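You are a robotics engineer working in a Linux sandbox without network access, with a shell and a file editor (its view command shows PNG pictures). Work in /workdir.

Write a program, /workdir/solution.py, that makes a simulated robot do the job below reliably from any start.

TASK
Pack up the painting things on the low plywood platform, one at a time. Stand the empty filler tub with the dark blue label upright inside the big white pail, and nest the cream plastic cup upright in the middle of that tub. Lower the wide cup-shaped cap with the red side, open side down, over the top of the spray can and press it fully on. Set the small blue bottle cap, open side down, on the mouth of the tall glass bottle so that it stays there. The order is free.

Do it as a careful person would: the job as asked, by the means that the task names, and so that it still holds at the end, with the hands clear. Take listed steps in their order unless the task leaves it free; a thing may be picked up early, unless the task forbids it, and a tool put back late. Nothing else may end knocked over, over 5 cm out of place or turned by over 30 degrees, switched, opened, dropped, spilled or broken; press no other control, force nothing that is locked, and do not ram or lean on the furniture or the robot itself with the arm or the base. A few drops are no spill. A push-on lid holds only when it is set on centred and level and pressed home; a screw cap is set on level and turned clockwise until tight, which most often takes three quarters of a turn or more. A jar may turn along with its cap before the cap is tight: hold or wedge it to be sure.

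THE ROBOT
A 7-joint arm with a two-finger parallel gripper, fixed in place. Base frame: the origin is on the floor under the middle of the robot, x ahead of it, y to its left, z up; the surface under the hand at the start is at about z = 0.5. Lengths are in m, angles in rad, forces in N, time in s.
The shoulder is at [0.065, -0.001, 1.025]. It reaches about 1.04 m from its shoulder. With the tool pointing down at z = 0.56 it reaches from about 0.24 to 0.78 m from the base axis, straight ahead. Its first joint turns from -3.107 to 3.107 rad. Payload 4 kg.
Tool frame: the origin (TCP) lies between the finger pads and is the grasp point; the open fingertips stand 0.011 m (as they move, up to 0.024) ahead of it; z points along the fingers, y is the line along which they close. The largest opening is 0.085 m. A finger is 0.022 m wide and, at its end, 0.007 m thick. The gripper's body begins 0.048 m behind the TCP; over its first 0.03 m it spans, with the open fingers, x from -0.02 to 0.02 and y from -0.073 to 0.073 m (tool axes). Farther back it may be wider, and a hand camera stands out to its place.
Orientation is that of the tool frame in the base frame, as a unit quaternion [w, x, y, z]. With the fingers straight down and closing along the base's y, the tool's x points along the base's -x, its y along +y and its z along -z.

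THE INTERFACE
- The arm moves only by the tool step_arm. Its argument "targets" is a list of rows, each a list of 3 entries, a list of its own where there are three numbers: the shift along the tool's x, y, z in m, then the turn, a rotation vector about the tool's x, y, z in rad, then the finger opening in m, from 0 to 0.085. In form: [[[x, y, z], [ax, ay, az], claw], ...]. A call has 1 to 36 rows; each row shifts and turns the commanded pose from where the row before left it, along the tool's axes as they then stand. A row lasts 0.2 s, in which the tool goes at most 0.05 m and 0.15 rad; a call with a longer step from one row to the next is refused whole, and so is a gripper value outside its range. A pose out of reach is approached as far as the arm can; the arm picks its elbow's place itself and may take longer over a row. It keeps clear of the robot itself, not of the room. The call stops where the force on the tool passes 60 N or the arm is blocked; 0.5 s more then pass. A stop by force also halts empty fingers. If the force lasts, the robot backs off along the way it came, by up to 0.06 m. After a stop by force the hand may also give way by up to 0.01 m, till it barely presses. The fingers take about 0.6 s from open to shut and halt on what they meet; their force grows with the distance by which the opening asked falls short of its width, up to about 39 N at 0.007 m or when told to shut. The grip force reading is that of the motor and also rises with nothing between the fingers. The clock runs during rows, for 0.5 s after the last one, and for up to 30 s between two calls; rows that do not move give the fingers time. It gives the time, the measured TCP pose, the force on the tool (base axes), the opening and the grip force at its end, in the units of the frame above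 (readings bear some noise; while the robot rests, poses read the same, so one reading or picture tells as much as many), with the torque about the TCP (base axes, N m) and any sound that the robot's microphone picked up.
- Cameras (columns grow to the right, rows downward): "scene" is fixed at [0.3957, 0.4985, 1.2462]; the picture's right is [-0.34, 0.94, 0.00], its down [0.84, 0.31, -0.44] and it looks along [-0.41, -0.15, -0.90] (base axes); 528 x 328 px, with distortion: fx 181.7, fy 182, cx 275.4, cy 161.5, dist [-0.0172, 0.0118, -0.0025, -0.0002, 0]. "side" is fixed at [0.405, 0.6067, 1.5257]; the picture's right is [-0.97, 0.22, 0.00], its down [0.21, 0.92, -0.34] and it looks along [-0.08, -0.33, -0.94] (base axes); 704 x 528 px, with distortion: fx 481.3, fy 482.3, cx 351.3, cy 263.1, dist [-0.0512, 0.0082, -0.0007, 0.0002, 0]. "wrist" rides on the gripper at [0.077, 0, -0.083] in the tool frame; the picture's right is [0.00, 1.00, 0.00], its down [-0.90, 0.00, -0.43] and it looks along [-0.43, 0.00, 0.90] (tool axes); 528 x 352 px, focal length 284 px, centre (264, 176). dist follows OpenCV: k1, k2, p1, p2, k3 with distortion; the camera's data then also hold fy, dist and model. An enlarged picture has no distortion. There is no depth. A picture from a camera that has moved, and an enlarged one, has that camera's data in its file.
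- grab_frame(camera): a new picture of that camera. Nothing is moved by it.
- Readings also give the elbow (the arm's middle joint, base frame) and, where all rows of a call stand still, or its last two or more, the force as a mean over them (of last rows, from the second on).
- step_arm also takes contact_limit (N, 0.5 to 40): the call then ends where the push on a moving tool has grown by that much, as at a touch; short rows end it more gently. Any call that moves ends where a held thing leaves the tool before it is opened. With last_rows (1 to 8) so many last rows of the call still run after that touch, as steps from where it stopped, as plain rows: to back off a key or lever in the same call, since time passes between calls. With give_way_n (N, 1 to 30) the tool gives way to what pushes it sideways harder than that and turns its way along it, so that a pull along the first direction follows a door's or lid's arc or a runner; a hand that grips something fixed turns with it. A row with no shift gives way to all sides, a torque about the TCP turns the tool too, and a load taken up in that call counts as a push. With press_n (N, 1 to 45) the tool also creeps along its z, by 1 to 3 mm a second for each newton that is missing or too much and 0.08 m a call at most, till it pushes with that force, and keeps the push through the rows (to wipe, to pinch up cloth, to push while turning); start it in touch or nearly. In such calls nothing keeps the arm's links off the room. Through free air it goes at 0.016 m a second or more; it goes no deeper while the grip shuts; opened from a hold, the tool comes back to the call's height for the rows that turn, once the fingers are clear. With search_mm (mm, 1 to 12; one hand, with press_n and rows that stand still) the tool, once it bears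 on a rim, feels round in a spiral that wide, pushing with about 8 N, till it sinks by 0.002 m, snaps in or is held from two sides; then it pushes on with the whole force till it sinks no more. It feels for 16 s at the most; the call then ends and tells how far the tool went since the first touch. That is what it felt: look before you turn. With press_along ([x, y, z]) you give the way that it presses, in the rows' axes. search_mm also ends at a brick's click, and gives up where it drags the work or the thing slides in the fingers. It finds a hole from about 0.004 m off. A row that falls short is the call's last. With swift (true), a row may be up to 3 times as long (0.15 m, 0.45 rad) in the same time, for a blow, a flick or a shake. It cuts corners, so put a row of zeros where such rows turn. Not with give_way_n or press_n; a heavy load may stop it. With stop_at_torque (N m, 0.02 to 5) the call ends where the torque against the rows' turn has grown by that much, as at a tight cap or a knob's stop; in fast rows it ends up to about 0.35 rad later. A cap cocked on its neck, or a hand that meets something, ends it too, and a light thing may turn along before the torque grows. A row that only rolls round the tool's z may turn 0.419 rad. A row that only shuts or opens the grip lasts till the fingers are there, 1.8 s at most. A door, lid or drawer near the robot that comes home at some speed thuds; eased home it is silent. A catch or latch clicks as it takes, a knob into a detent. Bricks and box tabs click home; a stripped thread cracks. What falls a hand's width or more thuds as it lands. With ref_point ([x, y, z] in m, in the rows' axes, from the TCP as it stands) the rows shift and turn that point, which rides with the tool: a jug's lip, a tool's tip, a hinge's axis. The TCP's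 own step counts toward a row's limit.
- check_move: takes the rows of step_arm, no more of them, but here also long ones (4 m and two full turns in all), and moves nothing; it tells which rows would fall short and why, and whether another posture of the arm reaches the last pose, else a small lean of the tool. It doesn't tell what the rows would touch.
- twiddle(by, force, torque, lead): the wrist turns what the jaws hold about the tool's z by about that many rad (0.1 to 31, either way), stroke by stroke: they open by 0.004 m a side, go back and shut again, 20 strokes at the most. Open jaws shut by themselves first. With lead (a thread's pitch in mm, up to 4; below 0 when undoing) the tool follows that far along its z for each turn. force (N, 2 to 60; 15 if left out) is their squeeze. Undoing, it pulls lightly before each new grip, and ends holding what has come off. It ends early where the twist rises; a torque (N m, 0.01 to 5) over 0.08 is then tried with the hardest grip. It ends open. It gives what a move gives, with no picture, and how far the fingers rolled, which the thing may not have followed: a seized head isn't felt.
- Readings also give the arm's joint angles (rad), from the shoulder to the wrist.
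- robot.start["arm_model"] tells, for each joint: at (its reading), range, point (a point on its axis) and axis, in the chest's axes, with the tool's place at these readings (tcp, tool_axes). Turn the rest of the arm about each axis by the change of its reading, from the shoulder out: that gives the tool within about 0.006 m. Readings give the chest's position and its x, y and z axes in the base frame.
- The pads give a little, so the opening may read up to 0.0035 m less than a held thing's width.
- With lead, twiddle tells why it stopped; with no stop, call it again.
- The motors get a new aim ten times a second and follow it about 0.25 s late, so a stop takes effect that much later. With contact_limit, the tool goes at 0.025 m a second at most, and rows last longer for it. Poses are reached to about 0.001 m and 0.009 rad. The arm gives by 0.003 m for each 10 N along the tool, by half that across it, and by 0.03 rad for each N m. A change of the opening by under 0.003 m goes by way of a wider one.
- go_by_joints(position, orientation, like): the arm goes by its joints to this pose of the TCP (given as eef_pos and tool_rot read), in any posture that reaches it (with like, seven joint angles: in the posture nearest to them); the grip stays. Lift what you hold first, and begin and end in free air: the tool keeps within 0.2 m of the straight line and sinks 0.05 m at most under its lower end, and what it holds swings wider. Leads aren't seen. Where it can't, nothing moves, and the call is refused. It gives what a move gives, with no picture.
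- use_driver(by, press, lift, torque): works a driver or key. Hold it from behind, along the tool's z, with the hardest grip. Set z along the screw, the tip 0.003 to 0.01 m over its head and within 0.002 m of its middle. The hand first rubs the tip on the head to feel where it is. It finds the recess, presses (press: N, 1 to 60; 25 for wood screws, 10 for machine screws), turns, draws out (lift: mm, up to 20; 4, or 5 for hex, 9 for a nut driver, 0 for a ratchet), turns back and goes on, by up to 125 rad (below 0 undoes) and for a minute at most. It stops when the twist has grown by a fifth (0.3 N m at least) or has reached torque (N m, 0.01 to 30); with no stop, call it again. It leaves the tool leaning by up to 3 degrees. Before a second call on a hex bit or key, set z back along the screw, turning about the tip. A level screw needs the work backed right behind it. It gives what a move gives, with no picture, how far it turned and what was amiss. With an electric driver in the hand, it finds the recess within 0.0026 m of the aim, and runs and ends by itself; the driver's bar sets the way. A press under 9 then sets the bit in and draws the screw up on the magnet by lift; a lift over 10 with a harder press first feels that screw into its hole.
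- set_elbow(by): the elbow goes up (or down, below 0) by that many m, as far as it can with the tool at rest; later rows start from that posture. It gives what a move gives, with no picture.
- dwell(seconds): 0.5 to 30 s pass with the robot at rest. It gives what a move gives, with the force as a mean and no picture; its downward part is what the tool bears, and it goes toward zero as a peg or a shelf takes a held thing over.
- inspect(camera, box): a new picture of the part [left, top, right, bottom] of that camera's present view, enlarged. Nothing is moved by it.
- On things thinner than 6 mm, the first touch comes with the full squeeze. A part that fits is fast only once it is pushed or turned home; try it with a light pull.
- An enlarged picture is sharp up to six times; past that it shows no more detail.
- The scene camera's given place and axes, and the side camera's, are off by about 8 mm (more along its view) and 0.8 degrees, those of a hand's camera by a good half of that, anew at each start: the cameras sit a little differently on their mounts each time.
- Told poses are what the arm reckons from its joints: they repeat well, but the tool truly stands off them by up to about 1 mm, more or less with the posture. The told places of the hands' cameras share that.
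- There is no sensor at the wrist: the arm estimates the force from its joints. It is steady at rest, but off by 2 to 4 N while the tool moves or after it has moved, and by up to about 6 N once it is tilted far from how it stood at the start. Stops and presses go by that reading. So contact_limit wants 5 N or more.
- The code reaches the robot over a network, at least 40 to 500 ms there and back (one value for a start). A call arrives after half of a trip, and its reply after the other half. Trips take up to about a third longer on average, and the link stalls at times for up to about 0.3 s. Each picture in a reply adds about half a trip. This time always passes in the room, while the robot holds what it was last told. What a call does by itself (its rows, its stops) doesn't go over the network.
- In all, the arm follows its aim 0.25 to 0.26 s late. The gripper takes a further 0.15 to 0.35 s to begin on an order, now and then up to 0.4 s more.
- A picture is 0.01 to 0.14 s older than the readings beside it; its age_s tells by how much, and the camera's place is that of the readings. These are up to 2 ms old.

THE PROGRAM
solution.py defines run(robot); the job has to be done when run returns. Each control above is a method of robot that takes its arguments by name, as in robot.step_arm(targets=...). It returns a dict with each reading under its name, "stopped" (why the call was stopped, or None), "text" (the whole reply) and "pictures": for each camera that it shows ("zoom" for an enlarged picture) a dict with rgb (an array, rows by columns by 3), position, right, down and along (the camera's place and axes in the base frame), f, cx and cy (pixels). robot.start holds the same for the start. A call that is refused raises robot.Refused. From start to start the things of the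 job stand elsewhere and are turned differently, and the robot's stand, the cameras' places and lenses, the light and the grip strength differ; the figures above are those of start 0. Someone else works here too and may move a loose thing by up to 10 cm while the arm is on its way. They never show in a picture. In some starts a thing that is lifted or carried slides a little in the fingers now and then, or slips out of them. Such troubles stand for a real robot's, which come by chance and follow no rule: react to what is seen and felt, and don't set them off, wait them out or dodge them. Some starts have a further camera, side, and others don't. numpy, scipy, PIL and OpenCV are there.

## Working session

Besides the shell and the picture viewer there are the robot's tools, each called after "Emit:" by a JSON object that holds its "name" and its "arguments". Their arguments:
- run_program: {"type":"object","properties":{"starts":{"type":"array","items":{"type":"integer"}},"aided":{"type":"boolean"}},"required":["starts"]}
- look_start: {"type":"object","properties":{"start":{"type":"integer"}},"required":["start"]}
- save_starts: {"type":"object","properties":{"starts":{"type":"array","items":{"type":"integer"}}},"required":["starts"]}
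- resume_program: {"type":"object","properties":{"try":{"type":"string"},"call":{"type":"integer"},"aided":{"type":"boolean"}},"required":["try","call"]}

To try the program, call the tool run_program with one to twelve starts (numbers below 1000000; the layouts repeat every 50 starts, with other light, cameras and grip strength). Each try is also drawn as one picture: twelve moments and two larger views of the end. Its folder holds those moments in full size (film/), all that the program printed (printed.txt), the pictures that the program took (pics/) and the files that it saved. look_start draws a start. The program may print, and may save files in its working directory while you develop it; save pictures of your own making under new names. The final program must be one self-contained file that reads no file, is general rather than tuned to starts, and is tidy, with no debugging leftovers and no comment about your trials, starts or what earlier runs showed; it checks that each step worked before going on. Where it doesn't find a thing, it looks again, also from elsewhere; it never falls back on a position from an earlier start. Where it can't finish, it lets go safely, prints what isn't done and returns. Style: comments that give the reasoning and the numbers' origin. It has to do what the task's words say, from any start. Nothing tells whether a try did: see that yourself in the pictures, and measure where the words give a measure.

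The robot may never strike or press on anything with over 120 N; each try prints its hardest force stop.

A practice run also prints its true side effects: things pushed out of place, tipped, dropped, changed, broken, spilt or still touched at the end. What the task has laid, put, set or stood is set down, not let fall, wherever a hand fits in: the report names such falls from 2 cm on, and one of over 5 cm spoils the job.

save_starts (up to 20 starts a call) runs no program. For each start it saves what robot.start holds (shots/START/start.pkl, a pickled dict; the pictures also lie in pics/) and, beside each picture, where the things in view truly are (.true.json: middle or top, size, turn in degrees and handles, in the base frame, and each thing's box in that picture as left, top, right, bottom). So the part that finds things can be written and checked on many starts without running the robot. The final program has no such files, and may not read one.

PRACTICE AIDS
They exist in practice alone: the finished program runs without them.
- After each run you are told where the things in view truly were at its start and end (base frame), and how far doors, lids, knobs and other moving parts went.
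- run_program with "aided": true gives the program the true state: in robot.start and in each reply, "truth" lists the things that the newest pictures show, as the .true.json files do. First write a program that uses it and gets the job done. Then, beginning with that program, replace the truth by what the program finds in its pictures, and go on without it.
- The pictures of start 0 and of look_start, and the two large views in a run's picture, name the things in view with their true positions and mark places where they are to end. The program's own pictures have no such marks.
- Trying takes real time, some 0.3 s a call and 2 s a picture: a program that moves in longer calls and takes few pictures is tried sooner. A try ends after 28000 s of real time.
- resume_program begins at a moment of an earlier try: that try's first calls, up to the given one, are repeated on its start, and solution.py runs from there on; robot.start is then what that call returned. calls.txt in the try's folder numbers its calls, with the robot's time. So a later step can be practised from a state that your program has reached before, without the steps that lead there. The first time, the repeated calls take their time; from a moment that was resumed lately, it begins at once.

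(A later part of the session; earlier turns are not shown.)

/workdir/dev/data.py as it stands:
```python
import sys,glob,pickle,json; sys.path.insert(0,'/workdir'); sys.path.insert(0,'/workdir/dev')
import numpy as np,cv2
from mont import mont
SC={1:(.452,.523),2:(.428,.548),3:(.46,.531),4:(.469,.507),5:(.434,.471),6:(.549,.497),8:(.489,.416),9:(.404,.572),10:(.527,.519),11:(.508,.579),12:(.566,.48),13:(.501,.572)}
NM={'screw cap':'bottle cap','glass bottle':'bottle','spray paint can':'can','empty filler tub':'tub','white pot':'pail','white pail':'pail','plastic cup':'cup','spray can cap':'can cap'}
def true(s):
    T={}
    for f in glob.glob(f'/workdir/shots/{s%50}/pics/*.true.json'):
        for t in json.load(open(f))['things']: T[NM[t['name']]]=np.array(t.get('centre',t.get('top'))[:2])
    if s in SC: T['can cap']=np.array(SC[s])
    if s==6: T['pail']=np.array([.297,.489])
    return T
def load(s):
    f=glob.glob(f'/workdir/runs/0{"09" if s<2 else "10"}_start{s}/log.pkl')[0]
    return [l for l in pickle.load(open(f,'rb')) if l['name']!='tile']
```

```bash
cd /workdir && wc -l src/*.py && cat src/a_head.py && cat src/h_job.py
```

```text
  103 src/a_head.py
   66 src/b_view.py
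   60 src/c_calib.py
  111 src/d_find.py
  100 src/e_fit.py
  132 src/f_arm.py
   62 src/g_plan.py
  500 src/h_job.py
 1134 total
"""Pack up the painting things: tub into the pail, cup into the tub, and a cap
each on the spray can and on the glass bottle.

All seeing is done with the wrist camera. Its mount is first calibrated on the
specks in the plywood; the things are then found by colour and shape, and
measured again from close by right before the hand goes to them.
Lengths are in m, angles in rad, forces in N.
"""
import itertools
from contextlib import suppress
from dataclasses import dataclass

import cv2
import numpy as np
from scipy.optimize import least_squares
from scipy.spatial import cKDTree
from scipy.spatial.transform import Rotation

UP = np.array([0.0, 0.0, 1.0])


class Setback(Exception):
    """A step did not go as it should; the message says how."""


# ---------------------------------------------------------------- the things

@dataclass(frozen=True)
class Thing:
    """A body of revolution. Sizes are measured in calibrated wrist pictures."""
    name: str
    profile: tuple      # its outline, as (height, radius) from the foot up
    bands: tuple        # (height, paint) where its side shows a telling colour
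    face: tuple         # (height, paint) of what it shows from above
    least_score: float  # for being found: midway between its own score and bare places'
    rings: tuple        # its edges: (depth under its top, radius, 1 if facing up to 0 if outward)
    least_share: float  # of its outline that must show these edges, likewise

    @property
    def height(self):
        return self.profile[-1][0]

    @property
    def width(self):
        return max(r for _, r in self.profile)

    def radius(self, height):
        return np.interp(height, *zip(*self.profile))


PAIL = Thing("pail", profile=((0, .062), (.19, .074), (.2, .078)),
             bands=((.06, "stained"), (.15, "stained")), face=(.2, "white"), least_score=.45,
             rings=((.001, .0715, 1), (0, .0777, 1)), least_share=.45)
TUB = Thing("tub", profile=((0, .039), (.135, .042)),
            bands=((.03, "navy"), (.055, "navy"), (.08, "navy")), face=(.135, "white"), least_score=.45,
            rings=((0, .0387, 1), (.001, .0419, 1)), least_share=.33)
CUP = Thing("cup", profile=((0, .029), (.085, .037)),
            bands=((.025, "cream"), (.06, "cream")), face=(.085, "cream"), least_score=.55,
            rings=((0, .0362, 1), (0, .0374, 1)), least_share=.35)
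CAN = Thing("spray can", profile=((0, .033), (.137, .033), (.158, .015), (.16, .006), (.172, .006)),
            bands=((.03, "brown"), (.09, "brown"), (.12, "yellow")), face=(.14, "silver"), least_score=.3,
            rings=((0, .006, 1), (.035, .033, 1)), least_share=.5)
CAN_CAP = Thing("spray can's cap", profile=((0, .033), (.05, .0315)),
                bands=((.025, "red"),), face=(.05, "turquoise"), least_score=.55,
                rings=((0, .0311, 1),), least_share=.5)
BOTTLE = Thing("glass bottle", profile=((0, .03), (.15, .03), (.19, .025), (.225, .014), (.254, .014)),
               bands=((.02, "glass"), (.07, "glass"), (.12, "glass")), face=(.15, "glass"), least_score=.42,
               rings=((.022, .0094, 1), (.085, .027, 1)), least_share=.7)
BOTTLE_CAP = Thing("bottle cap", profile=((0, .016), (.014, .016)),
                   bands=(), face=(.014, "blue"), least_score=.45,
                   rings=((0, .01443, 1), (.001, .01543, .5), (.014, .01543, 0)), least_share=.75)

# The most telling colours come first: what is found no longer confuses the rest.
THINGS = (CAN_CAP, BOTTLE_CAP, PAIL, TUB, BOTTLE, CUP, CAN)

# A colour is (log R/G, log G/B, log brightness), each less the plywood's in the
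# same picture, which cancels cast and exposure. Given are the median over the
# surface and about 1.5 times its spread.
PAINTS = {
    "white": ((-.26, -.60, -.1), (.06, .08, 1.2)),
    "stained": ((-.17, -.50, 0.), (.09, .16, .6)),
    "navy": ((-.18, -.80, -.8), (.10, .15, .6)),
    "cream": ((-.17, -.41, -.2), (.06, .08, 1.0)),
    "brown": ((.11, -.33, -1.1), (.14, .20, .4)),
    "yellow": ((-.06, 1.0, -.15), (.12, .50, .5)),
    "silver": ((-.24, -.51, .1), (.08, .12, .8)),
    "red": ((.63, .14, -.9), (.22, .35, .5)),
    "turquoise": ((-.97, -.71, .34), (.20, .12, .3)),
    "blue": ((-.80, -.92, -.4), (.25, .14, .35)),
    "glass": ((-.17, -.32, .14), (.06, .10, .25)),
}


def circle(count):
    """Unit vectors all round, level."""
    turn = np.arange(count) * 2 * np.pi / count
    return np.c_[np.cos(turn), np.sin(turn), np.zeros(count)]


def apart(a, b):
    """Distance as seen from above."""
    return np.linalg.norm(np.asarray(a)[..., :2] - np.asarray(b)[..., :2], axis=-1)


# ------------------------------------------------------------------- the job

@dataclass(frozen=True)
class Grip:
    free: float     # the opening that leaves the thing free
    hold: float     # the opening asked to hold it; 0 is the full squeeze
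    bite: float     # how far the fingertips reach past its top


# The tub is as wide as the open hand, and no finger fits between cup and tub, so
# both are held from inside: the fingers' backs, 0.013 out from the pads, are spread
# a few mm past the wall. The cup is held only just behind their tapered tips, so as
# to reach far into the tub.
GRIPS = {
    TUB: Grip(0.03, 0.057, 0.021),
    CUP: Grip(0.03, 0.048, 0.017),
    CAN_CAP: Grip(OPEN, 0.0, 0.026),
    BOTTLE_CAP: Grip(0.046, 0.0, 0.0115),
}

# What each thing goes on or in, and how high its foot then is over that one's foot.
SEATS = {
    TUB: (PAIL, 0.004),
    CUP: (TUB, 0.0055),
    BOTTLE_CAP: (BOTTLE, 0.2442),
    CAN_CAP: (CAN, 0.144),
}


LOOK_DOWN = 0.4     # the lean with which the tilted camera looks about straight down
AFAR = 0.11         # extra height for a first look
ATTEMPTS = 4        # for each thing in each round

# (radius, z, bearings) of the hand for looking over the quarter ahead and to the left.
SWEEPS = ((0.45, 1.12, (0.0, 0.47, 0.93, 1.4)), (0.62, 0.92, (-0.15, 0.25, 0.65, 1.05, 1.45)))

# (radius, z, turn, lean) of the hand over the platform. Turning the camera about the
# upright shows its shift on the mount; leaning it, its height.
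CALIBRATION_POSES = ((.53, .92, 0, .8), (.58, .86, -1.5, 0), (.62, .86, 0, 0),
                     (.58, .86, 1.5, 0), (.52, .86, 2.6, 0))


def grip_offset(thing, yaw, lean, shift=0.0):
    """From the middle of the thing's top to the TCP that holds it; shift moves the
    pads sideways along it, toward yaw."""
    grip = GRIPS[thing]
    pads = fingertip(grip.hold or 2 * thing.width) - grip.bite / 2
    # A leaning finger, 0.022 wide, dips one corner.
    return ((0.011 * abs(np.sin(lean)) - grip.bite / 2) * UP
            - pads * tool_axes(yaw, lean)[:, 2] + shift * tool_axes(yaw, 0)[:, 0])


class Job:
    def __init__(self, robot):
        self.arm = Arm(robot)
        self.level = 0.5            # the platform's top, until it is measured
        self.corners = None         # the platform's outline
        self.feet = {}              # where things stand
        self.placed = set()
        self.held = None            # the thing in the hand ...
        self.hold = None            # ... and its Top, in the tool frame
        self.bias = 0.0             # how much too high it measures there
        self.cup_gap = 0.0          # between the nested cup and the tub's floor

    # ---- looking

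    def sweep(self, radius, z, bearings):
        """Pictures from above, on an arc round the robot."""
        if to_polar(self.arm.place)[1] > np.mean(bearings):
            bearings = bearings[::-1]
        self.rise()
        self.arm.opening = OPEN
        views = []
        for bearing in bearings:
            self.arm.move(from_polar(radius, bearing, z), bearing, LOOK_DOWN)
            views.append(self.arm.look())
        self.arm.raise_elbow()
        return views

    def prepare(self):
        """Find the platform and calibrate the camera on it."""
        arm, views = self.arm, []
        for sweep in SWEEPS:
            with suppress(Setback):
                views += self.sweep(*sweep)
                bearing = to_polar(np.r_[platform_outline(views, self.level).mean(0), 0])[1]
                for radius, z, turn, lean in CALIBRATION_POSES:
                    arm.move(from_polar(radius, bearing, z), bearing + turn, lean)
                    views.append(arm.look())
                arm.mount, self.level = calibrate(views)
                self.corners = platform_outline(views, self.level)
                return
        raise Setback("the platform is not seen well enough to calibrate the camera on it")

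    def survey(self):
        """Look afresh where things stand, and from more places while one is missing."""
        capped = {SEATS[cap][0] for cap in self.placed & {CAN_CAP, BOTTLE_CAP}}
        known = {base: self.feet[base] for base in capped}
        sought = [thing for thing in THINGS if thing not in self.placed | capped]
        spots, views = spots_within(self.corners, self.level, 0.005, 0.005), []
        for sweep in SWEEPS:
            views += self.sweep(*sweep)
            found = find_things(views, sought, spots, known)
            if len(found) == len(sought):
                break
        # A thing to be packed that is not found has left its place; the others may
        # just look different with something on them, and are measured before use.
        for thing in SEATS.keys() - self.placed:
            self.feet.pop(thing, None)
        self.feet.update(found)
        if TUB in self.placed and apart(self.feet[PAIL], self.feet[TUB]) > 0.02:
            self.feet[TUB] = self.seat_of(TUB)      # it has gone along with the pail

    def top_of(self, thing):
        if thing not in self.feet:
            raise Setback(f"the {thing.name} is not to be seen")
        return self.feet[thing] + thing.height * UP

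    def measure(self, thing, reach):
        """Measure a standing thing from where the camera is."""
        middle = self.top_of(thing)
        view = self.arm.look_at(middle, thing.rings[-1][1] + reach + 0.004)
        top = measure_top(view, thing, middle, reach)
        if top.share < thing.least_share:
            raise Setback(f"the {thing.name} is not where it was")
        self.feet[thing] = top.middle - thing.height * UP
        return top.middle

    def viewpoint(self, point, lean):
        """A yaw with which the arm can hold the camera straight over point."""
        z = self.travel_height()
        yaw = best_yaw(np.r_[point[:2], z], lambda yaw: -self.arm.camera_offset(yaw, lean) * [1, 1, 0],
                       lean, OPEN, z + AFAR, {})[1]
        if yaw is None:
            raise Setback("a place is too far away to look down on")
        return yaw

    def sight(self, thing, yaw=None, lean=LOOK_DOWN):
        """Measure a standing thing from straight above."""
        top = self.top_of(thing)
        yaw = self.viewpoint(top, lean) if yaw is None else yaw
        offset = self.arm.camera_offset(yaw, lean)
        wide = thing in (PAIL, TUB)
        if wide and lean < LOOK_DOWN:       # an upright hand sees down at the picture's very edge
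            offset *= 0.5
        # The glass shows true circles only from near its axis: begin from afar.
        self.hover(top - offset, yaw, lean, above=AFAR if thing is BOTTLE else 0)
        top = self.measure(thing, 0.025 if wide else 0.015)
        if not wide:
            self.hover(top - offset, yaw, lean)
            self.measure(thing, 0.002)

    def measure_held(self):
        """Measure the held thing; its Top in the base frame."""
        arm, thing = self.arm, self.held
        middle, axis = arm.place + arm.axes @ self.hold.middle, arm.axes @ self.hold.axis
        view = arm.look_at(middle, thing.rings[-1][1] + 0.012)
        top = measure_top(view, thing, middle, 0.008, 0.008, axis)
        if top.share < thing.least_share:
            raise Setback(f"the {thing.name} is not in the hand as it should be")
        top.middle -= self.bias * UP
        # The thin rims of tub and cup measure a few mm off from so close: only more is a slide.
        if thing in (TUB, CUP) and np.linalg.norm(top.middle - middle) < 0.006:
            top.middle = middle
        if np.linalg.norm(top.axis - axis) < (0.08 if thing in (TUB, CUP) else 0.02):
            top.axis = axis
        self.hold = Top((top.middle - arm.place) @ arm.axes, top.axis @ arm.axes, top.share)
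        return top

    def look_into_tub(self):
        """From straight above: how much lighter its rim is than what lies around it,
        and how far down its wall the cup's cream begins (None if it does not)."""
        self.sight(TUB)
        top = self.top_of(TUB)
        view = self.arm.look_at(top, 0.05)
        colours = view.colours()

        def colour(depth, radius):
            return np.median(view.sample(colours, top - depth * UP + radius * circle(36)[None])[0], 0)

        rim, depths = colour(0, 0.0403), np.arange(0.002, 0.07, 0.002)
        # Cream has 0.19 more log G/B than white (see PAINTS); half of that tells them apart.
        cream = np.array([colour(depth, 0.037)[1] > rim[1] + 0.095 for depth in depths])
        return rim[2] - colour(0, 0.047)[2], depths[cream.argmax()] if cream[-1] else None

    def check_tub(self):
        """Inside the pail it has no room to do anything but stand."""
        self.feet[TUB] = self.seat_of(TUB)
        # The empty pail's floor shows as a circle of that size too, but is darker than the
        # wall round it. The tub's rim is three times as light (a log of 1.1) as its ground.
        if self.look_into_tub()[0] < 0.3:
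            raise Setback("the tub is not to be seen in the pail")
        return True

    def check_cup(self):
        """It fills the tub's width, so inside it is upright and in the middle."""
        depth = self.look_into_tub()[1]
        if depth is None:
            raise Setback("the cup is not to be seen in the tub")
        self.cup_gap = TUB.height - SEATS[CUP][1] - CUP.height - depth
        return True

    def check_cap(self, cap):
        """Its height and tilt show from 0.08 aside, to about 2 mm and 0.05 rad."""
        seat = self.seat_of(cap) + cap.height * UP
        yaw = self.viewpoint(seat, LOOK_DOWN)
        aside = 0.08 * tool_axes(yaw, 0)[:, 1]
        self.hover(seat + aside - self.arm.camera_offset(yaw, LOOK_DOWN), yaw, LOOK_DOWN)
        top = measure_top(self.arm.look_at(seat, cap.width + 0.02), cap, seat, 0.015, 0.012)
        if top.share < cap.least_share:
            raise Setback(f"the {cap.name} is not to be seen on the {SEATS[cap][0].name}")
        self.feet[cap] = top.middle - cap.height * UP
        return top.middle[2] < seat[2] + 0.0045 and top.tilt < 0.12

    def confirm(self, thing):
        """Whether the thing sits as it should. If it is there but does not, it can be
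        taken from there; if it is not there at all, that is a Setback."""
        self.placed.discard(thing)
        if self.check_tub() if thing is TUB else self.check_cup() if thing is CUP else self.check_cap(thing):
            self.placed.add(thing)
        return thing in self.placed

    # ---- getting about

    def travel_height(self, thing=None):
        """Of the TCP, with the fingers and what they hold 3 cm over the bottle."""
        hanging = thing.height + 0.012 if thing else 0.0
        return self.level + BOTTLE.height + 0.03 + max(hanging, 0.03)

    def rise(self):
        top = self.travel_height(self.held)
        if self.arm.place[2] < top - 0.005:
            self.arm.move(np.r_[self.arm.place[:2], top])

    def hover(self, place, yaw, lean, above=0.0):
        self.rise()
        self.arm.move(np.r_[place[:2], self.travel_height(self.held) + above], yaw, lean)

    def approach(self, thing, foot, lean, shift=0.0):
        """(cost, yaw) for the hand at the thing when it stands at foot. What it then
        stands in or on is known to leave room."""
        grip = GRIPS[thing]
        others = {other: at for other, at in self.feet.items()
                  if other is not thing and apart(at, foot) > other.radius(0)}
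        return best_yaw(foot + thing.height * UP, lambda yaw: grip_offset(thing, yaw, lean, shift),
                        lean, max(grip.free, grip.hold), self.travel_height(thing), others)

    def seat_of(self, thing):
        base, height = SEATS[thing]
        return self.top_of(base) + (height - base.height) * UP

    def plan(self, thing):
        """(yaw, lean, shift) to pick it, and whether it can then go straight to its seat."""
        foot = self.top_of(thing) - thing.height * UP
        shifts = (0.0, -0.005, 0.005) if thing is BOTTLE_CAP else (0.0,)
        options = sorted((3 * abs(lean) + 150 * abs(shift), lean, shift)
                         for lean in np.arange(-9, 15) * 0.05 for shift in shifts)
        least, best = np.inf, None
        for cost, lean, shift in options:
            if cost >= least:
                break
            squeeze, yaw = self.approach(thing, foot, lean, shift)
            # It keeps its lean in the hand. Only an upright hand fits into the pail,
            # and the camera sees straight down past a cap from 0 to 0.3 only.
            fits = lean == 0 or (0 < lean < 0.31 and thing in (CAN_CAP, BOTTLE_CAP))
            seating = self.approach(thing, self.seat_of(thing), lean)[0] if fits and yaw is not None else np.inf
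            # Setting it down on the way, to take it anew, is rated as a tight squeeze.
            cost += squeeze + min(seating, 1.5)
            if cost < least:
                least, best = cost, (yaw, lean, shift, seating < 3)
        if best is None:
            raise Setback(f"there is no room for the hand at the {thing.name}")
        return best

    # ---- taking and setting down

    def pick(self, thing, yaw, lean, shift):
        arm, grip = self.arm, GRIPS[thing]
        offset = grip_offset(thing, yaw, lean, shift)
        self.hover(self.top_of(thing) + offset, yaw, max(lean, 0))
        arm.raise_elbow()
        arm.grip(grip.free)
        top = self.measure(thing, 0.015)
        self.hover(top + offset, yaw, lean)
        above = (grip.bite + 0.02) * UP
        arm.move(top + offset + above, contact_limit=12)
        top = self.measure(thing, 0.005)
        arm.move(top + offset + 0.6 * above)
        arm.move(top + offset, contact_limit=10)
        arm.grip(grip.hold)
        arm.heard = ""
        # The fingers centre it between them.
        self.held, self.hold = thing, Top((top - arm.place) @ arm.axes * [1, 0, 1], UP @ arm.axes, 1.0)
        del self.feet[thing]
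        # As long as it stands, its height is known: that tells the error of the measure.
        self.bias = 0.0
        self.bias = self.measure_held().middle[2] - top[2]
        arm.move(arm.place + 0.03 * UP, step=0.01)
        self.measure_held()

    def upright(self):
        """The lean with which the held thing hangs upright."""
        return np.arctan2(self.hold.axis[0], -self.hold.axis[2])

    def hand_over(self, foot, yaw, lean):
        """Where the TCP is when the middle of the held thing's foot is at foot."""
        return foot - tool_axes(yaw, lean) @ (self.hold.middle - self.held.height * self.hold.axis)

    def carry(self, foot, tip=0.0, **options):
        """Move the held thing's foot there, upright or tipped; tells how far above it ended."""
        arm, lean = self.arm, self.upright() + tip
        place = self.hand_over(foot, arm.yaw, lean)
        arm.go(place, lean=lean, **options)
        if self.lost():
            raise Setback(f"the {self.held.name} has slipped out of the hand")
        return arm.place[2] - place[2]

    def lost(self):
        """Whether the held thing is gone. Spread fingers do not tell; its fall does."""
        return "thud" in self.arm.heard if GRIPS[self.held].hold else self.arm.reply["width"] < 0.01

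    def let_go(self):
        arm, grip = self.arm, GRIPS[self.held]
        if not grip.hold:       # a squeeze let off at once can flick the thing aside
            arm.grip(2 * self.held.width + 0.004)
        arm.grip(grip.free)
        self.held = None
        arm.go(arm.place + 0.04 * UP, step=0.01)

    def set_aside(self):
        """Stand the held thing on a free spot within easy reach."""
        arm, thing, lean = self.arm, self.held, self.upright()
        spots = spots_within(self.corners, self.level, 0.07, 0.02)
        room = np.min([apart(spots, foot) - other.width for other, foot in self.feet.items()], 0)
        merit = (np.minimum(room, 0.12) - 0.05 * apart(spots, arm.place)
                 - np.maximum(abs(apart(spots, SHOULDER) - 0.55) - 0.12, 0))
        for foot in spots[np.argsort(-merit)[:30]]:
            yaw = self.approach(thing, foot, lean)[1]
            if yaw is not None:
                break
        else:
            raise Setback(f"there is no free spot for the {thing.name}")
        self.hover(self.hand_over(foot, yaw, lean), yaw, lean)
        self.carry(foot + 0.03 * UP)
        with suppress(Setback):     # however it hangs, it has to be put down
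            self.measure_held()
        self.carry(foot - 0.002 * UP, contact_limit=6)
        self.let_go()
        self.feet[thing] = foot

    def fetch(self, thing):
        for _ in range(2):
            # The sweep's 5 mm are too rough where the hand passes close to a tall thing.
            for other in (BOTTLE, CAN):
                capped = any(SEATS[cap][0] is other for cap in self.placed)
                if not capped and apart(self.top_of(other), self.top_of(thing)) < 0.12:
                    self.sight(other)
            yaw, lean, shift, direct = self.plan(thing)
            self.pick(thing, yaw, lean, shift)
            if direct:
                return
            self.set_aside()
        raise Setback(f"the {thing.name} cannot be held so that it fits its place")

    # ---- seating

    def line_up(self, gap):
        """Measure the seat, and bring the held thing in line with it, gap over its top."""
        thing, base, lean = self.held, SEATS[self.held][0], self.upright()
        yaw = self.approach(thing, self.seat_of(thing), lean)[1]
        if yaw is None or not -0.08 < lean < (0.08 if thing in (TUB, CUP) else 0.38):
            raise Setback(f"the {thing.name} is not held so that it fits its place")
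        # With the same yaw for both, the camera's remaining error cancels.
        self.sight(base, yaw, max(lean, 0))
        self.hover(self.hand_over(self.top_of(base), yaw, lean), yaw, lean)
        foot = self.top_of(base) + gap * UP
        self.measure_held()
        for _ in range(3):
            self.carry(foot, contact_limit=10)
            top = self.measure_held()
            if apart(top.middle, foot) < 0.0007 and top.tilt < 0.03:
                return
        if apart(top.middle, foot) > 0.002 or top.tilt > 0.06:
            raise Setback(f"the {thing.name} does not come in line with the {base.name}")

    def stand_tub(self):
        self.line_up(0.005)
        if self.carry(self.seat_of(TUB) - 0.002 * UP, contact_limit=8) > 0.008:
            raise Setback("the tub does not go down to the pail's floor")

    def nest_cup(self):
        """The cup's rim all but fills the tub, and neither is quite round: at half of all
        turns they wedge for good. Rubbing the cup's taper down one side of the tub and
        then the other slides the tub about, and it turns itself to where they fit."""
        self.line_up(0.005)
        flush = self.top_of(TUB) - CUP.height * UP      # the cup's foot when both rims are level
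        if self.carry(flush + 0.053 * UP, contact_limit=8) > 0.004:
            raise Setback("the cup does not go into the tub")
        # Across the fingers the pail leaves the hand room. Under 0.01 the tub only rocks.
        across, offsets = tool_axes(self.arm.yaw, 0)[:, 0], (0, *(0.015, -0.015) * 3, 0)
        for start, end in zip(offsets, offsets[1:]):
            self.carry(flush + 0.053 * UP + start * across)
            self.carry(flush + 0.015 * UP + end * across, step=0.01)
        # The knuckles meet the tub's rim when the cup's is 0.025 under it; the last 0.02 it
        # slides by itself. Once inside it stays even if stuck, or it would lift the tub.
        if self.carry(flush - 0.025 * UP, contact_limit=8) > 0.028:
            raise Setback("the cup does not go down into the tub")

    def cap_bottle(self):
        """The cap has under 0.5 mm of play, less than the arm can aim. So it is tipped,
        its low side hooked over the mouth and drawn against the neck, and levelled."""
        self.line_up(0.01)
        mouth, low = self.top_of(BOTTLE), -tool_axes(self.arm.yaw, 0)[:, 0]
        self.carry(mouth + 0.0027 * low + 0.009 * UP, tip=0.3)
        self.carry(mouth + 0.0027 * low, tip=0.3, step=0.002)
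        self.carry(mouth - 0.0012 * low, tip=0.3, step=0.001)
        self.carry(mouth - 0.0008 * low - 0.0025 * UP, step=0.006)
        # Aiming past the seat, only the bottle can hold it at the right height.
        self.carry(self.seat_of(BOTTLE_CAP) - 0.006 * UP, step=0.002, contact_limit=6)
        self.require_seated(0.003, 0.1)

    def cap_can(self):
        """Press in steps of 2 mm, each of which adds 4 N, until it snaps home."""
        arm = self.arm
        self.line_up(0.005)
        resting = arm.reply["wrist_force"][2]
        self.carry(self.seat_of(CAN_CAP), contact_limit=8)
        for _ in range(10):
            push = arm.reply["wrist_force"][2] - resting
            if "snap" in arm.heard or push > 30:
                break
            arm.go(arm.place - 0.002 * UP)
        arm.go(arm.place + 0.0005 * push * UP)      # take the load off before letting go
        if "snap" not in arm.heard:
            self.require_seated(0.002, 0.05)

    def require_seated(self, gap, tilt):
        cap, top = self.held, self.measure_held()
        if abs(top.middle[2] - cap.height - self.seat_of(cap)[2]) > gap or top.tilt > tilt:
            raise Setback(f"the {cap.name} does not go fully onto the {SEATS[cap][0].name}")

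    def seat(self, thing):
        steps = {TUB: self.stand_tub, CUP: self.nest_cup, BOTTLE_CAP: self.cap_bottle, CAN_CAP: self.cap_can}
        steps[thing]()
        self.let_go()

    # ---- the whole job

    def free_hand(self):
        if self.held and not self.lost():
            self.set_aside()
        elif self.held:
            self.let_go()

    def pack(self, thing):
        """Bring the thing to its seat, beginning afresh after each setback."""
        for _ in range(ATTEMPTS):
            try:
                self.free_hand()
                if thing not in self.placed:
                    self.survey()
                # What does not stand on the platform may be at its seat already.
                if (thing in self.placed or thing not in self.feet) and self.confirm(thing):
                    return
                self.fetch(thing)
                self.seat(thing)
                if self.confirm(thing):
                    return
            except Setback as trouble:
                print(f"Setback with the {thing.name}: {trouble}.")

    def withdraw(self):
        """Leave the hand empty and clear of everything."""
        with suppress(Setback):
            self.free_hand()
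        if self.held:       # there was no way to a free spot: down where it is, till it touches
            self.arm.go(np.r_[self.arm.place[:2], self.level], contact_limit=6)
            self.let_go()
        with suppress(Setback):
            self.rise()

    def run(self):
        try:
            self.prepare()
            # The second round sees that all still holds, and redoes what does not.
            for thing in (*SEATS, *SEATS):
                self.pack(thing)
        except Setback as trouble:
            print(f"Cannot begin: {trouble}.")
        self.withdraw()
        for thing, (base, _) in SEATS.items():
            state = "Done" if thing in self.placed else "NOT done"
            print(f"{state}: {thing.name} to {base.name}.")
        if CUP in self.placed and self.cup_gap > 0.012:
            print(f"The cup is wedged in the tub about {self.cup_gap:.2f} m above its floor.")


def run(robot):
    Job(robot).run()
```

```bash
cd /workdir && python3 dev/view.py 040_start21 39 40 42; cat dev/view.py; cat dev/build.sh
```

```text
from data import *
from lib import *
TH={t.name:t for t in THINGS}
def last(s=None):
    return sorted(glob.glob('runs/*_start%s'%('*' if s is None else s)))[-1]
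def draw(l,top=None,th=None,size=400,marks=True,gamma=.7):
    v=View(l['pic'],l['mount']); th=th or TH[l['name']]; mid,ax,sh=top or l['top']
    R=Rotation.from_rotvec(np.cross(UP,ax))
    allp=np.concatenate([v.project(mid+R.apply(r*circle(36)-d*UP)) for d,r,_ in th.rings])
    c=(allp.max(0)+allp.min(0))/2; h=max(np.ptp(allp,axis=0).max()*.62,10); k=size/2/h
    im=cv2.warpAffine(v.rgb,np.array([[k,0,size/2-k*c[0]],[0,k,size/2-k*c[1]]]),(size,size),flags=cv2.INTER_CUBIC)
    im=(255*(im.clip(0,255)/255)**gamma).astype(np.uint8)
    if marks:
        for p in (allp-c)*k+size/2: cv2.circle(im,tuple(int(round(x)) for x in p),1,(0,255,0),-1)
    cv2.putText(im,'%s %.2f'%(l.get('i',''),sh),(4,14),0,.5,(255,0,0),1)
    return im
def log(d):
    L=pickle.load(open(d+'/log.pkl','rb'))
    for i,l in enumerate(L): l['i']=i
    return L
if __name__=='__main__':
    d=glob.glob('runs/'+sys.argv[1]+'*')[0]; L=log(d)
    idx=[int(x) for x in sys.argv[2:]] or range(len(L))
    mont([draw(L[i]) for i in idx],4,'v/a.png')
cd /workdir; cat src/[a-z]_*.py > dev/lib.py; cat dev/lib.py $1 > solution.py
```

View /workdir/v/a.png

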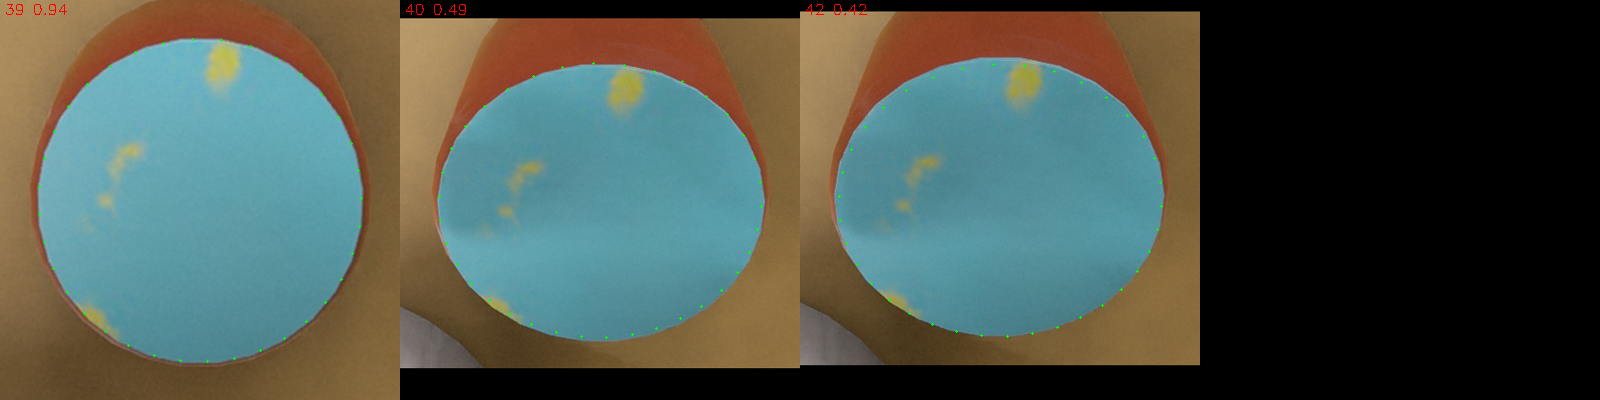

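```bash
cd /workdir && cat src/b_view.py src/c_calib.py src/d_find.py src/e_fit.py
```

```text
# ------------------------------------------------------------------ pictures

class View:
    """A wrist picture with its camera's place, corrected for the mount's error."""

    def __init__(self, picture, mount):
        self.picture = picture
        self.rgb = np.asarray(picture["rgb"], np.float32)
        self.focal = picture["f"]
        self.centre = np.array([picture["cx"], picture["cy"]]) - 0.5    # OpenCV's pixel grid
        self.remount(mount)

    def remount(self, mount):
        """mount: a shift and a rotation vector, both in the camera's own axes."""
        told = np.c_[self.picture["right"], self.picture["down"], self.picture["along"]]
        self.place = self.picture["position"] + told @ mount[:3]
        self.axes = told @ Rotation.from_rotvec(mount[3:6]).as_matrix()

    def project(self, points):
        local = (points - self.place) @ self.axes
        return self.centre + self.focal * local[..., :2] / np.maximum(local[..., 2:], 1e-3)

    def rays(self, pixels):
        flat = (pixels - self.centre) / self.focal
        return np.concatenate([flat, np.ones_like(flat[..., :1])], -1) @ self.axes.T

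    def on_level(self, pixels, z):
        rays = self.rays(pixels)
        return self.place + rays * (z - self.place[2]) / rays[..., 2:]

    def sample(self, image, points):
        """The image's values at a 2-D array of points; 0 outside the picture."""
        pixels = self.project(points).astype(np.float32)
        return cv2.remap(image, pixels, None, cv2.INTER_LINEAR)

    def colours(self, blur=1.0):
        rgb = cv2.GaussianBlur(self.rgb, (0, 0), blur) + 4      # tames the grain in dark parts
        red, green, blue = np.log(rgb).transpose(2, 0, 1)
        return np.dstack([red - green, green - blue, np.log(rgb.mean(2))])

    def plywood(self):
        """Mask of the plywood, whose hues lie along one line from shade to sun."""
        a, b, light = self.colours().transpose(2, 0, 1)
        return (b > .42) & (b < .95) & (abs(a - .17 - .24 * b) < .1) & (light > np.log(35))


def edge_image(view, blur):
    """Colour structure tensor, in units of the picture's own grain."""
    rgb = cv2.GaussianBlur(view.rgb, (0, 0), blur)
    gx, gy = cv2.Sobel(rgb, cv2.CV_32F, 1, 0), cv2.Sobel(rgb, cv2.CV_32F, 0, 1)
    tensor = np.dstack([(gx * gx).sum(2), 2 * (gx * gy).sum(2), (gy * gy).sum(2)])
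    return tensor / np.float32(np.median(tensor[..., 0] + tensor[..., 2]) + 0.5)


def edge_strength(view, edges, points, normals):
    """At points: of the edges that lie across the normals in the picture, and of all edges."""
    xx, xy, yy = np.moveaxis(view.sample(edges, points), -1, 0)
    x, y = np.moveaxis(normals, -1, 0)
    return np.maximum(xx * x * x + xy * x * y + yy * y * y, 0) / (x * x + y * y + 1e-9), xx + yy


def level_grid(low, high, step, z):
    x, y = np.meshgrid(np.arange(low[0], high[0], step), np.arange(low[1], high[1], step))
    return np.dstack([x, y, np.full_like(x, z)])


# --------------------------------------------------------------- calibration

def specks(view, z):
    """Pixels of the 50 clearest dark specks in the plywood."""
    wood = cv2.morphologyEx(view.plywood().astype(np.uint8), cv2.MORPH_CLOSE, np.ones((5, 5)))
    wood = cv2.erode(wood, np.ones((9, 9)), borderValue=0)
    spread = view.on_level(np.argwhere(wood)[:, ::-1], z)
    spread = spread[apart(spread, view.place) < 0.8]
    if len(spread) < 1000:
        return np.zeros((0, 2))
    # Seen flat at 1 mm a cell, a speck looks the same from every side.
    grid = level_grid(spread.min(0), spread.max(0), 0.001, z)
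    grey = np.log(view.sample(view.rgb[..., :2].sum(2), grid) + 8)
    dark = cv2.GaussianBlur(grey, (0, 0), 5) - cv2.GaussianBlur(grey, (0, 0), 2.2)
    peaks = (dark == cv2.dilate(dark, np.ones((11, 11)))) & (dark > .015)
    i, j = np.nonzero((peaks & (view.sample(wood, grid) > 0))[1:-1, 1:-1])
    best = np.argsort(-dark[i + 1, j + 1])[:50]
    i, j = i[best] + 1, j[best] + 1
    points = grid[i, j]
    for axis, (before, after) in enumerate(((dark[i, j - 1], dark[i, j + 1]),
                                            (dark[i - 1, j], dark[i + 1, j]))):
        points[:, axis] += 0.0005 * (after - before) / (2 * dark[i, j] - before - after + 1e-9)
    return view.project(points)


def calibrate(views):
    """The mount's error and the platform's height that make all views agree on
    where the specks lie."""
    guess = np.r_[np.zeros(6), 0.5]         # the task gives the surface as about z = 0.5
    seen = [specks(view, guess[6]) for view in views]

    def places(x):
        for view in views:
            view.remount(x)
        return [view.on_level(pixels, x[6])[:, :2] for view, pixels in zip(views, seen)]

    def misfit(x):
        at = places(x)
        return np.concatenate([(at[a][i] - at[b][j]).ravel() for a, b, i, j in pairs]) / 0.0005

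    for stage, gate in enumerate((.004, .003, .0015, .0012)):
        at, pairs = places(guess), []
        for a, b in itertools.combinations(range(len(views)), 2):
            gaps = at[a][:, None] - at[b][None]
            if stage == 0:
                # Uncalibrated views differ by up to 4 cm: take the shift with most votes.
                near = gaps[np.linalg.norm(gaps, axis=2) < .04]
                votes = cKDTree(near).query_ball_point(near, gate, return_length=True)
                if votes.max(initial=0) < 6:
                    continue
                gaps = gaps - near[votes.argmax()]
            pairs.append((a, b, *np.nonzero(np.linalg.norm(gaps, axis=2) < gate)))
        if sum(len(i) for _, _, i, _ in pairs) < 40:     # too few to trust for 7 unknowns
            raise Setback("too few specks on the plywood match")
        guess = least_squares(misfit, guess, x_scale=.005,
                              loss="cauchy" if stage else "soft_l1").x
    places(guess)
    return guess[:6], guess[6]


# ------------------------------------------------- finding things by colour

def platform_outline(views, z):
    """Corners of the rectangle round the largest stretch of plywood."""
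    grid = level_grid((-1.2, -1.2), (1.2, 1.2), 0.005, z)
    wood = np.max([view.sample(view.plywood().astype(np.uint8), grid) for view in views], 0)
    wood = cv2.morphologyEx(wood, cv2.MORPH_OPEN, np.ones((5, 5)))
    count, labels, stats, _ = cv2.connectedComponentsWithStats(wood)
    if count < 2:
        raise Setback("the plywood platform is not in sight")
    cells = grid[labels == 1 + stats[1:, cv2.CC_STAT_AREA].argmax()]
    return cv2.boxPoints(cv2.minAreaRect(cells[:, :2].astype(np.float32)))


def spots_within(corners, z, margin, step):
    """A grid of places at least margin inside the rectangle."""
    a, b = corners[1] - corners[0], corners[3] - corners[0]
    long_a, long_b = np.linalg.norm(a), np.linalg.norm(b)
    grid = level_grid((margin, margin), (long_a - margin, long_b - margin), step, z).reshape(-1, 3)
    grid[:, :2] = corners[0] + grid[:, :2] @ np.array([a / long_a, b / long_b])
    return grid


class Evidence:
    """How much each pixel of a whole picture is like each paint."""

    def __init__(self, view):
        self.view = view
        colours, wood = view.colours(0.7), view.plywood()
        # With next to no plywood in view, its usual colour has to do.
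        colours -= np.median(colours[wood], 0) if wood.sum() > 2000 else np.float32([.33, .63, 4.5])
        self.like = {paint: np.exp(-.5 * (((colours - middle) / spread) ** 2).sum(2)).astype(np.float32)
                     for paint, (middle, spread) in PAINTS.items()}
        self.edges = edge_image(view, 1.5)
        # The open fingers fill the lower corners: below 63 % of the height and
        # outside the middle third. What lies behind them is not known.
        rows, columns = wood.shape
        self.usable = np.ones(wood.shape, np.float32)
        self.usable[int(.63 * rows):] = 0
        self.usable[:, int(.33 * columns):int(.67 * columns)] = 1

    def explain(self, thing, foot):
        """Take a found thing's outline out of the evidence for the others."""
        hull = np.concatenate([foot + z * UP + (r + .003) * circle(24) for z, r in thing.profile])
        pixels = np.clip(self.view.project(hull), -5000, 5000).astype(np.int32)
        cv2.fillConvexPoly(self.usable, cv2.convexHull(pixels), 0)

    def tally(self, thing, feet):
        """For the thing standing at each of feet: likeness and weight summed over
        points on it (row 0), just off its outline (row 1) and on its rim (row 2)."""
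        camera = self.view.place
        toward = (camera - feet) * [1, 1, 0]
        toward /= np.linalg.norm(toward, axis=1, keepdims=True) + 1e-9
        across = np.cross(UP, toward)
        top, top_paint = thing.face
        top_radius, gap = thing.radius(top), 0.007
        sums = np.zeros((3, 2, len(feet)))

        def add(row, paint, height, radius, turns):
            points = (feet + height * UP)[:, None] + radius * (
                np.cos(turns)[:, None] * toward[:, None] + np.sin(turns)[:, None] * across[:, None])
            weight = self.view.sample(self.usable, points)
            if height < top:        # the thing's own top may hide these
                share = (top - height) / (camera[2] - points[..., 2:])
                passing = points + share * (camera - points)
                weight *= apart(passing, feet[:, None]) > top_radius + 0.004
            sums[row, 0] += (weight * self.view.sample(self.like[paint], points)).sum(1)
            sums[row, 1] += weight.sum(1)

        add(0, top_paint, top, top_radius - gap, np.arange(8) * np.pi / 4)
        add(1, top_paint, top, top_radius + gap, np.linspace(.5, 1.5, 5) * np.pi)
        for height, paint in thing.bands:
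            add(0, paint, height, thing.radius(height), np.linspace(-.9, .9, 4))
            add(1, paint, height, thing.radius(height) + gap, np.array([-.5, .5]) * np.pi)
        foot_paint = thing.bands[0][1] if thing.bands else top_paint
        add(1, foot_paint, 0, thing.radius(0) + gap, np.linspace(-.9, .9, 3))
        middles = (feet + top * UP)[:, None]
        rim = middles + top_radius * circle(12)
        outward = self.view.project(rim) - self.view.project(middles)
        along, whole = edge_strength(self.view, self.edges, rim, outward)
        weight = self.view.sample(self.usable, rim)
        sums[2] = (weight * (2 * along - whole) / (whole + 30)).sum(1), weight.sum(1)
        return sums


def score(thing, feet, evidence):
    """High if its paints show where it would stand and not around it, and its rim is an edge."""
    sums = sum(each.tally(thing, feet) for each in evidence)
    # The added weights keep a place that is hardly seen from scoring high.
    on, off, rim = (sums[:, 0] + [[0], [1], [0]]) / (sums[:, 1] + 4)
    return on - off + 0.5 * rim


def find_things(views, things, spots, known):
    """Which of the spots each of the things stands on, given the feet that are known."""
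    evidence = [Evidence(view) for view in views]
    taken, found = dict(known), {}
    for thing, foot in known.items():
        for each in evidence:
            each.explain(thing, foot)
    for thing in things:
        free = np.ones(len(spots), bool)
        for other, foot in taken.items():
            free &= apart(spots, foot) > thing.radius(0) + other.radius(0)
        scores = score(thing, spots[free], evidence)
        if scores.max() > thing.least_score:
            taken[thing] = found[thing] = spots[free][scores.argmax()]
            for each in evidence:
                each.explain(thing, found[thing])
    return found


# ---------------------------------------------- measuring a top by its edges

@dataclass
class Top:
    """A thing's top as measured: its middle, its axis, and the share of its
    outline along which an edge was found."""
    middle: np.ndarray
    axis: np.ndarray
    share: float

    @property
    def tilt(self):
        return np.arccos(min(self.axis[2], 1.0))


class RingFit:
    """Fits a thing's circles to the edges in a picture. A pose is the middle of
    its top and the x and y of a rotation vector."""

    def __init__(self, view, thing, expected):
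        self.view, self.expected = view, expected
        self.pixel = np.linalg.norm(expected[:3] - view.place) / view.focal     # its size there
        self.edges = edge_image(view, max(0.0002 / self.pixel, 1.2))
        depth, radius, upward = np.repeat(thing.rings, 90, axis=0).T[..., None]
        self.spoke = np.tile(np.arange(90), len(thing.rings))
        self.outward = circle(90)[self.spoke]
        self.points = radius * self.outward - depth * UP
        surface = self.turn(expected).apply(upward * UP + (1 - upward) * self.outward)
        sight = view.place - self.outline(expected)
        facing = (surface * sight).sum(1) > 0.1 * np.linalg.norm(sight, axis=1)
        self.spoke, self.outward, self.points = self.spoke[facing], self.outward[facing], self.points[facing]

    @staticmethod
    def turn(pose):
        return Rotation.from_rotvec([pose[3], pose[4], 0])

    def outline(self, pose, shift=0.0):
        return pose[:3] + (self.points + shift) @ self.turn(pose).as_matrix().T

    def normals(self, pose):
        """Across the outline, in the picture."""
        ahead = self.outline(pose, 1e-4 * np.cross(UP, self.outward))
        along = self.view.project(ahead) - self.view.project(self.outline(pose))
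        return np.c_[along[:, 1], -along[:, 0]] / np.linalg.norm(along, axis=1, keepdims=True)

    def search(self, reach, step, heights):
        """The best shift for each height. Heights are tried along the line of sight,
        where they change the size alone. Strong edges count no more than plain ones."""
        sight = self.expected[:3] - self.view.place
        grid = level_grid((-reach, -reach), (reach + step / 2,) * 2, step, 0).reshape(-1, 3)
        edges = edge_image(self.view, max(0.6 * step / self.pixel, 1.2))
        outline, n = self.outline(self.expected), self.normals(self.expected)
        for height in heights:
            shifts = grid + height * sight / sight[2]
            along, whole = edge_strength(self.view, edges, shifts[:, None] + outline, n)
            yield self.expected + np.r_[shifts[((2 * along - whole) / (whole + 8)).mean(1).argmax()], 0, 0]

    def refine(self, pose, free):
        """Draw the circles to the nearest edge on each spoke by changing the free
        parts of the pose. Gives the pose and how well each point fits, from 0 to 1."""
        close = max(0.0003, 1.2 * self.pixel)
        for window in (0.0012, 0.0006, 0.0005):
            grows = np.linspace(-1, 1, 41) * max(window, 2.5 * self.pixel)
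            points, n = self.outline(pose, grows[:, None, None] * self.outward), self.normals(pose)
            along, whole = edge_strength(self.view, self.edges, points, n)
            peak = along.argmax(0), np.arange(len(n))
            good = ((peak[0] > 0) & (peak[0] < len(grows) - 1) & (along[peak] > 6)
                    & (along[peak] > 0.8 * whole[peak]))
            pixels = self.view.project(points[peak])

            def misfit(values):
                pose[free] = values
                gaps = ((self.view.project(self.outline(pose)) - pixels) * n).sum(1) * self.pixel / close
                # A weak pull toward the expected tilt settles what the outline leaves open.
                return np.r_[gaps * good, (pose - self.expected)[3:] / 0.2]

            gaps = misfit(least_squares(misfit, pose[free], loss="cauchy", f_scale=0.5, x_scale=0.001).x)
        # With nothing to fit, the pose runs off, far beyond any search's range.
        strayed = np.any(abs(pose - self.expected) > [0.04, 0.04, 0.025, 0.5, 0.5])
        return pose, (good & ~strayed) * np.maximum(1 - gaps[:-2] ** 2, 0)


def measure_top(view, thing, middle, reach, rise=0.0, axis=UP):
    """Measure the thing's top, up to reach to the side of middle. With rise, its
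    height may be that far off and its tilt is fitted too; without, both are taken
    as known."""
    fit = RingFit(view, thing, np.r_[middle, np.cross(UP, axis)[:2]])
    free = [0, 1, 2, 3, 4] if rise else [0, 1]

    def best(starts):
        return max((fit.refine(start, free) for start in starts), key=lambda result: result[1].sum())

    # A rim's circles lie about 1 mm apart, so one also fits the next one's edge, at a
    # wrong height or shifted by that much. The start that explains most edges wins.
    step = max(min(thing.rings[0][1] / 10, 0.001), reach / 25)
    pose, _ = best(fit.search(reach, step, np.linspace(-rise, rise, 1 + 2 * int(rise / 0.002))))
    pose, fitting = best(pose + np.r_[shift, 0, 0] for shift in (0 * UP, *0.001 * circle(6)))
    return Top(pose[:3], fit.turn(pose).apply(UP), len(set(fit.spoke[fitting > 0])) / 90)
```

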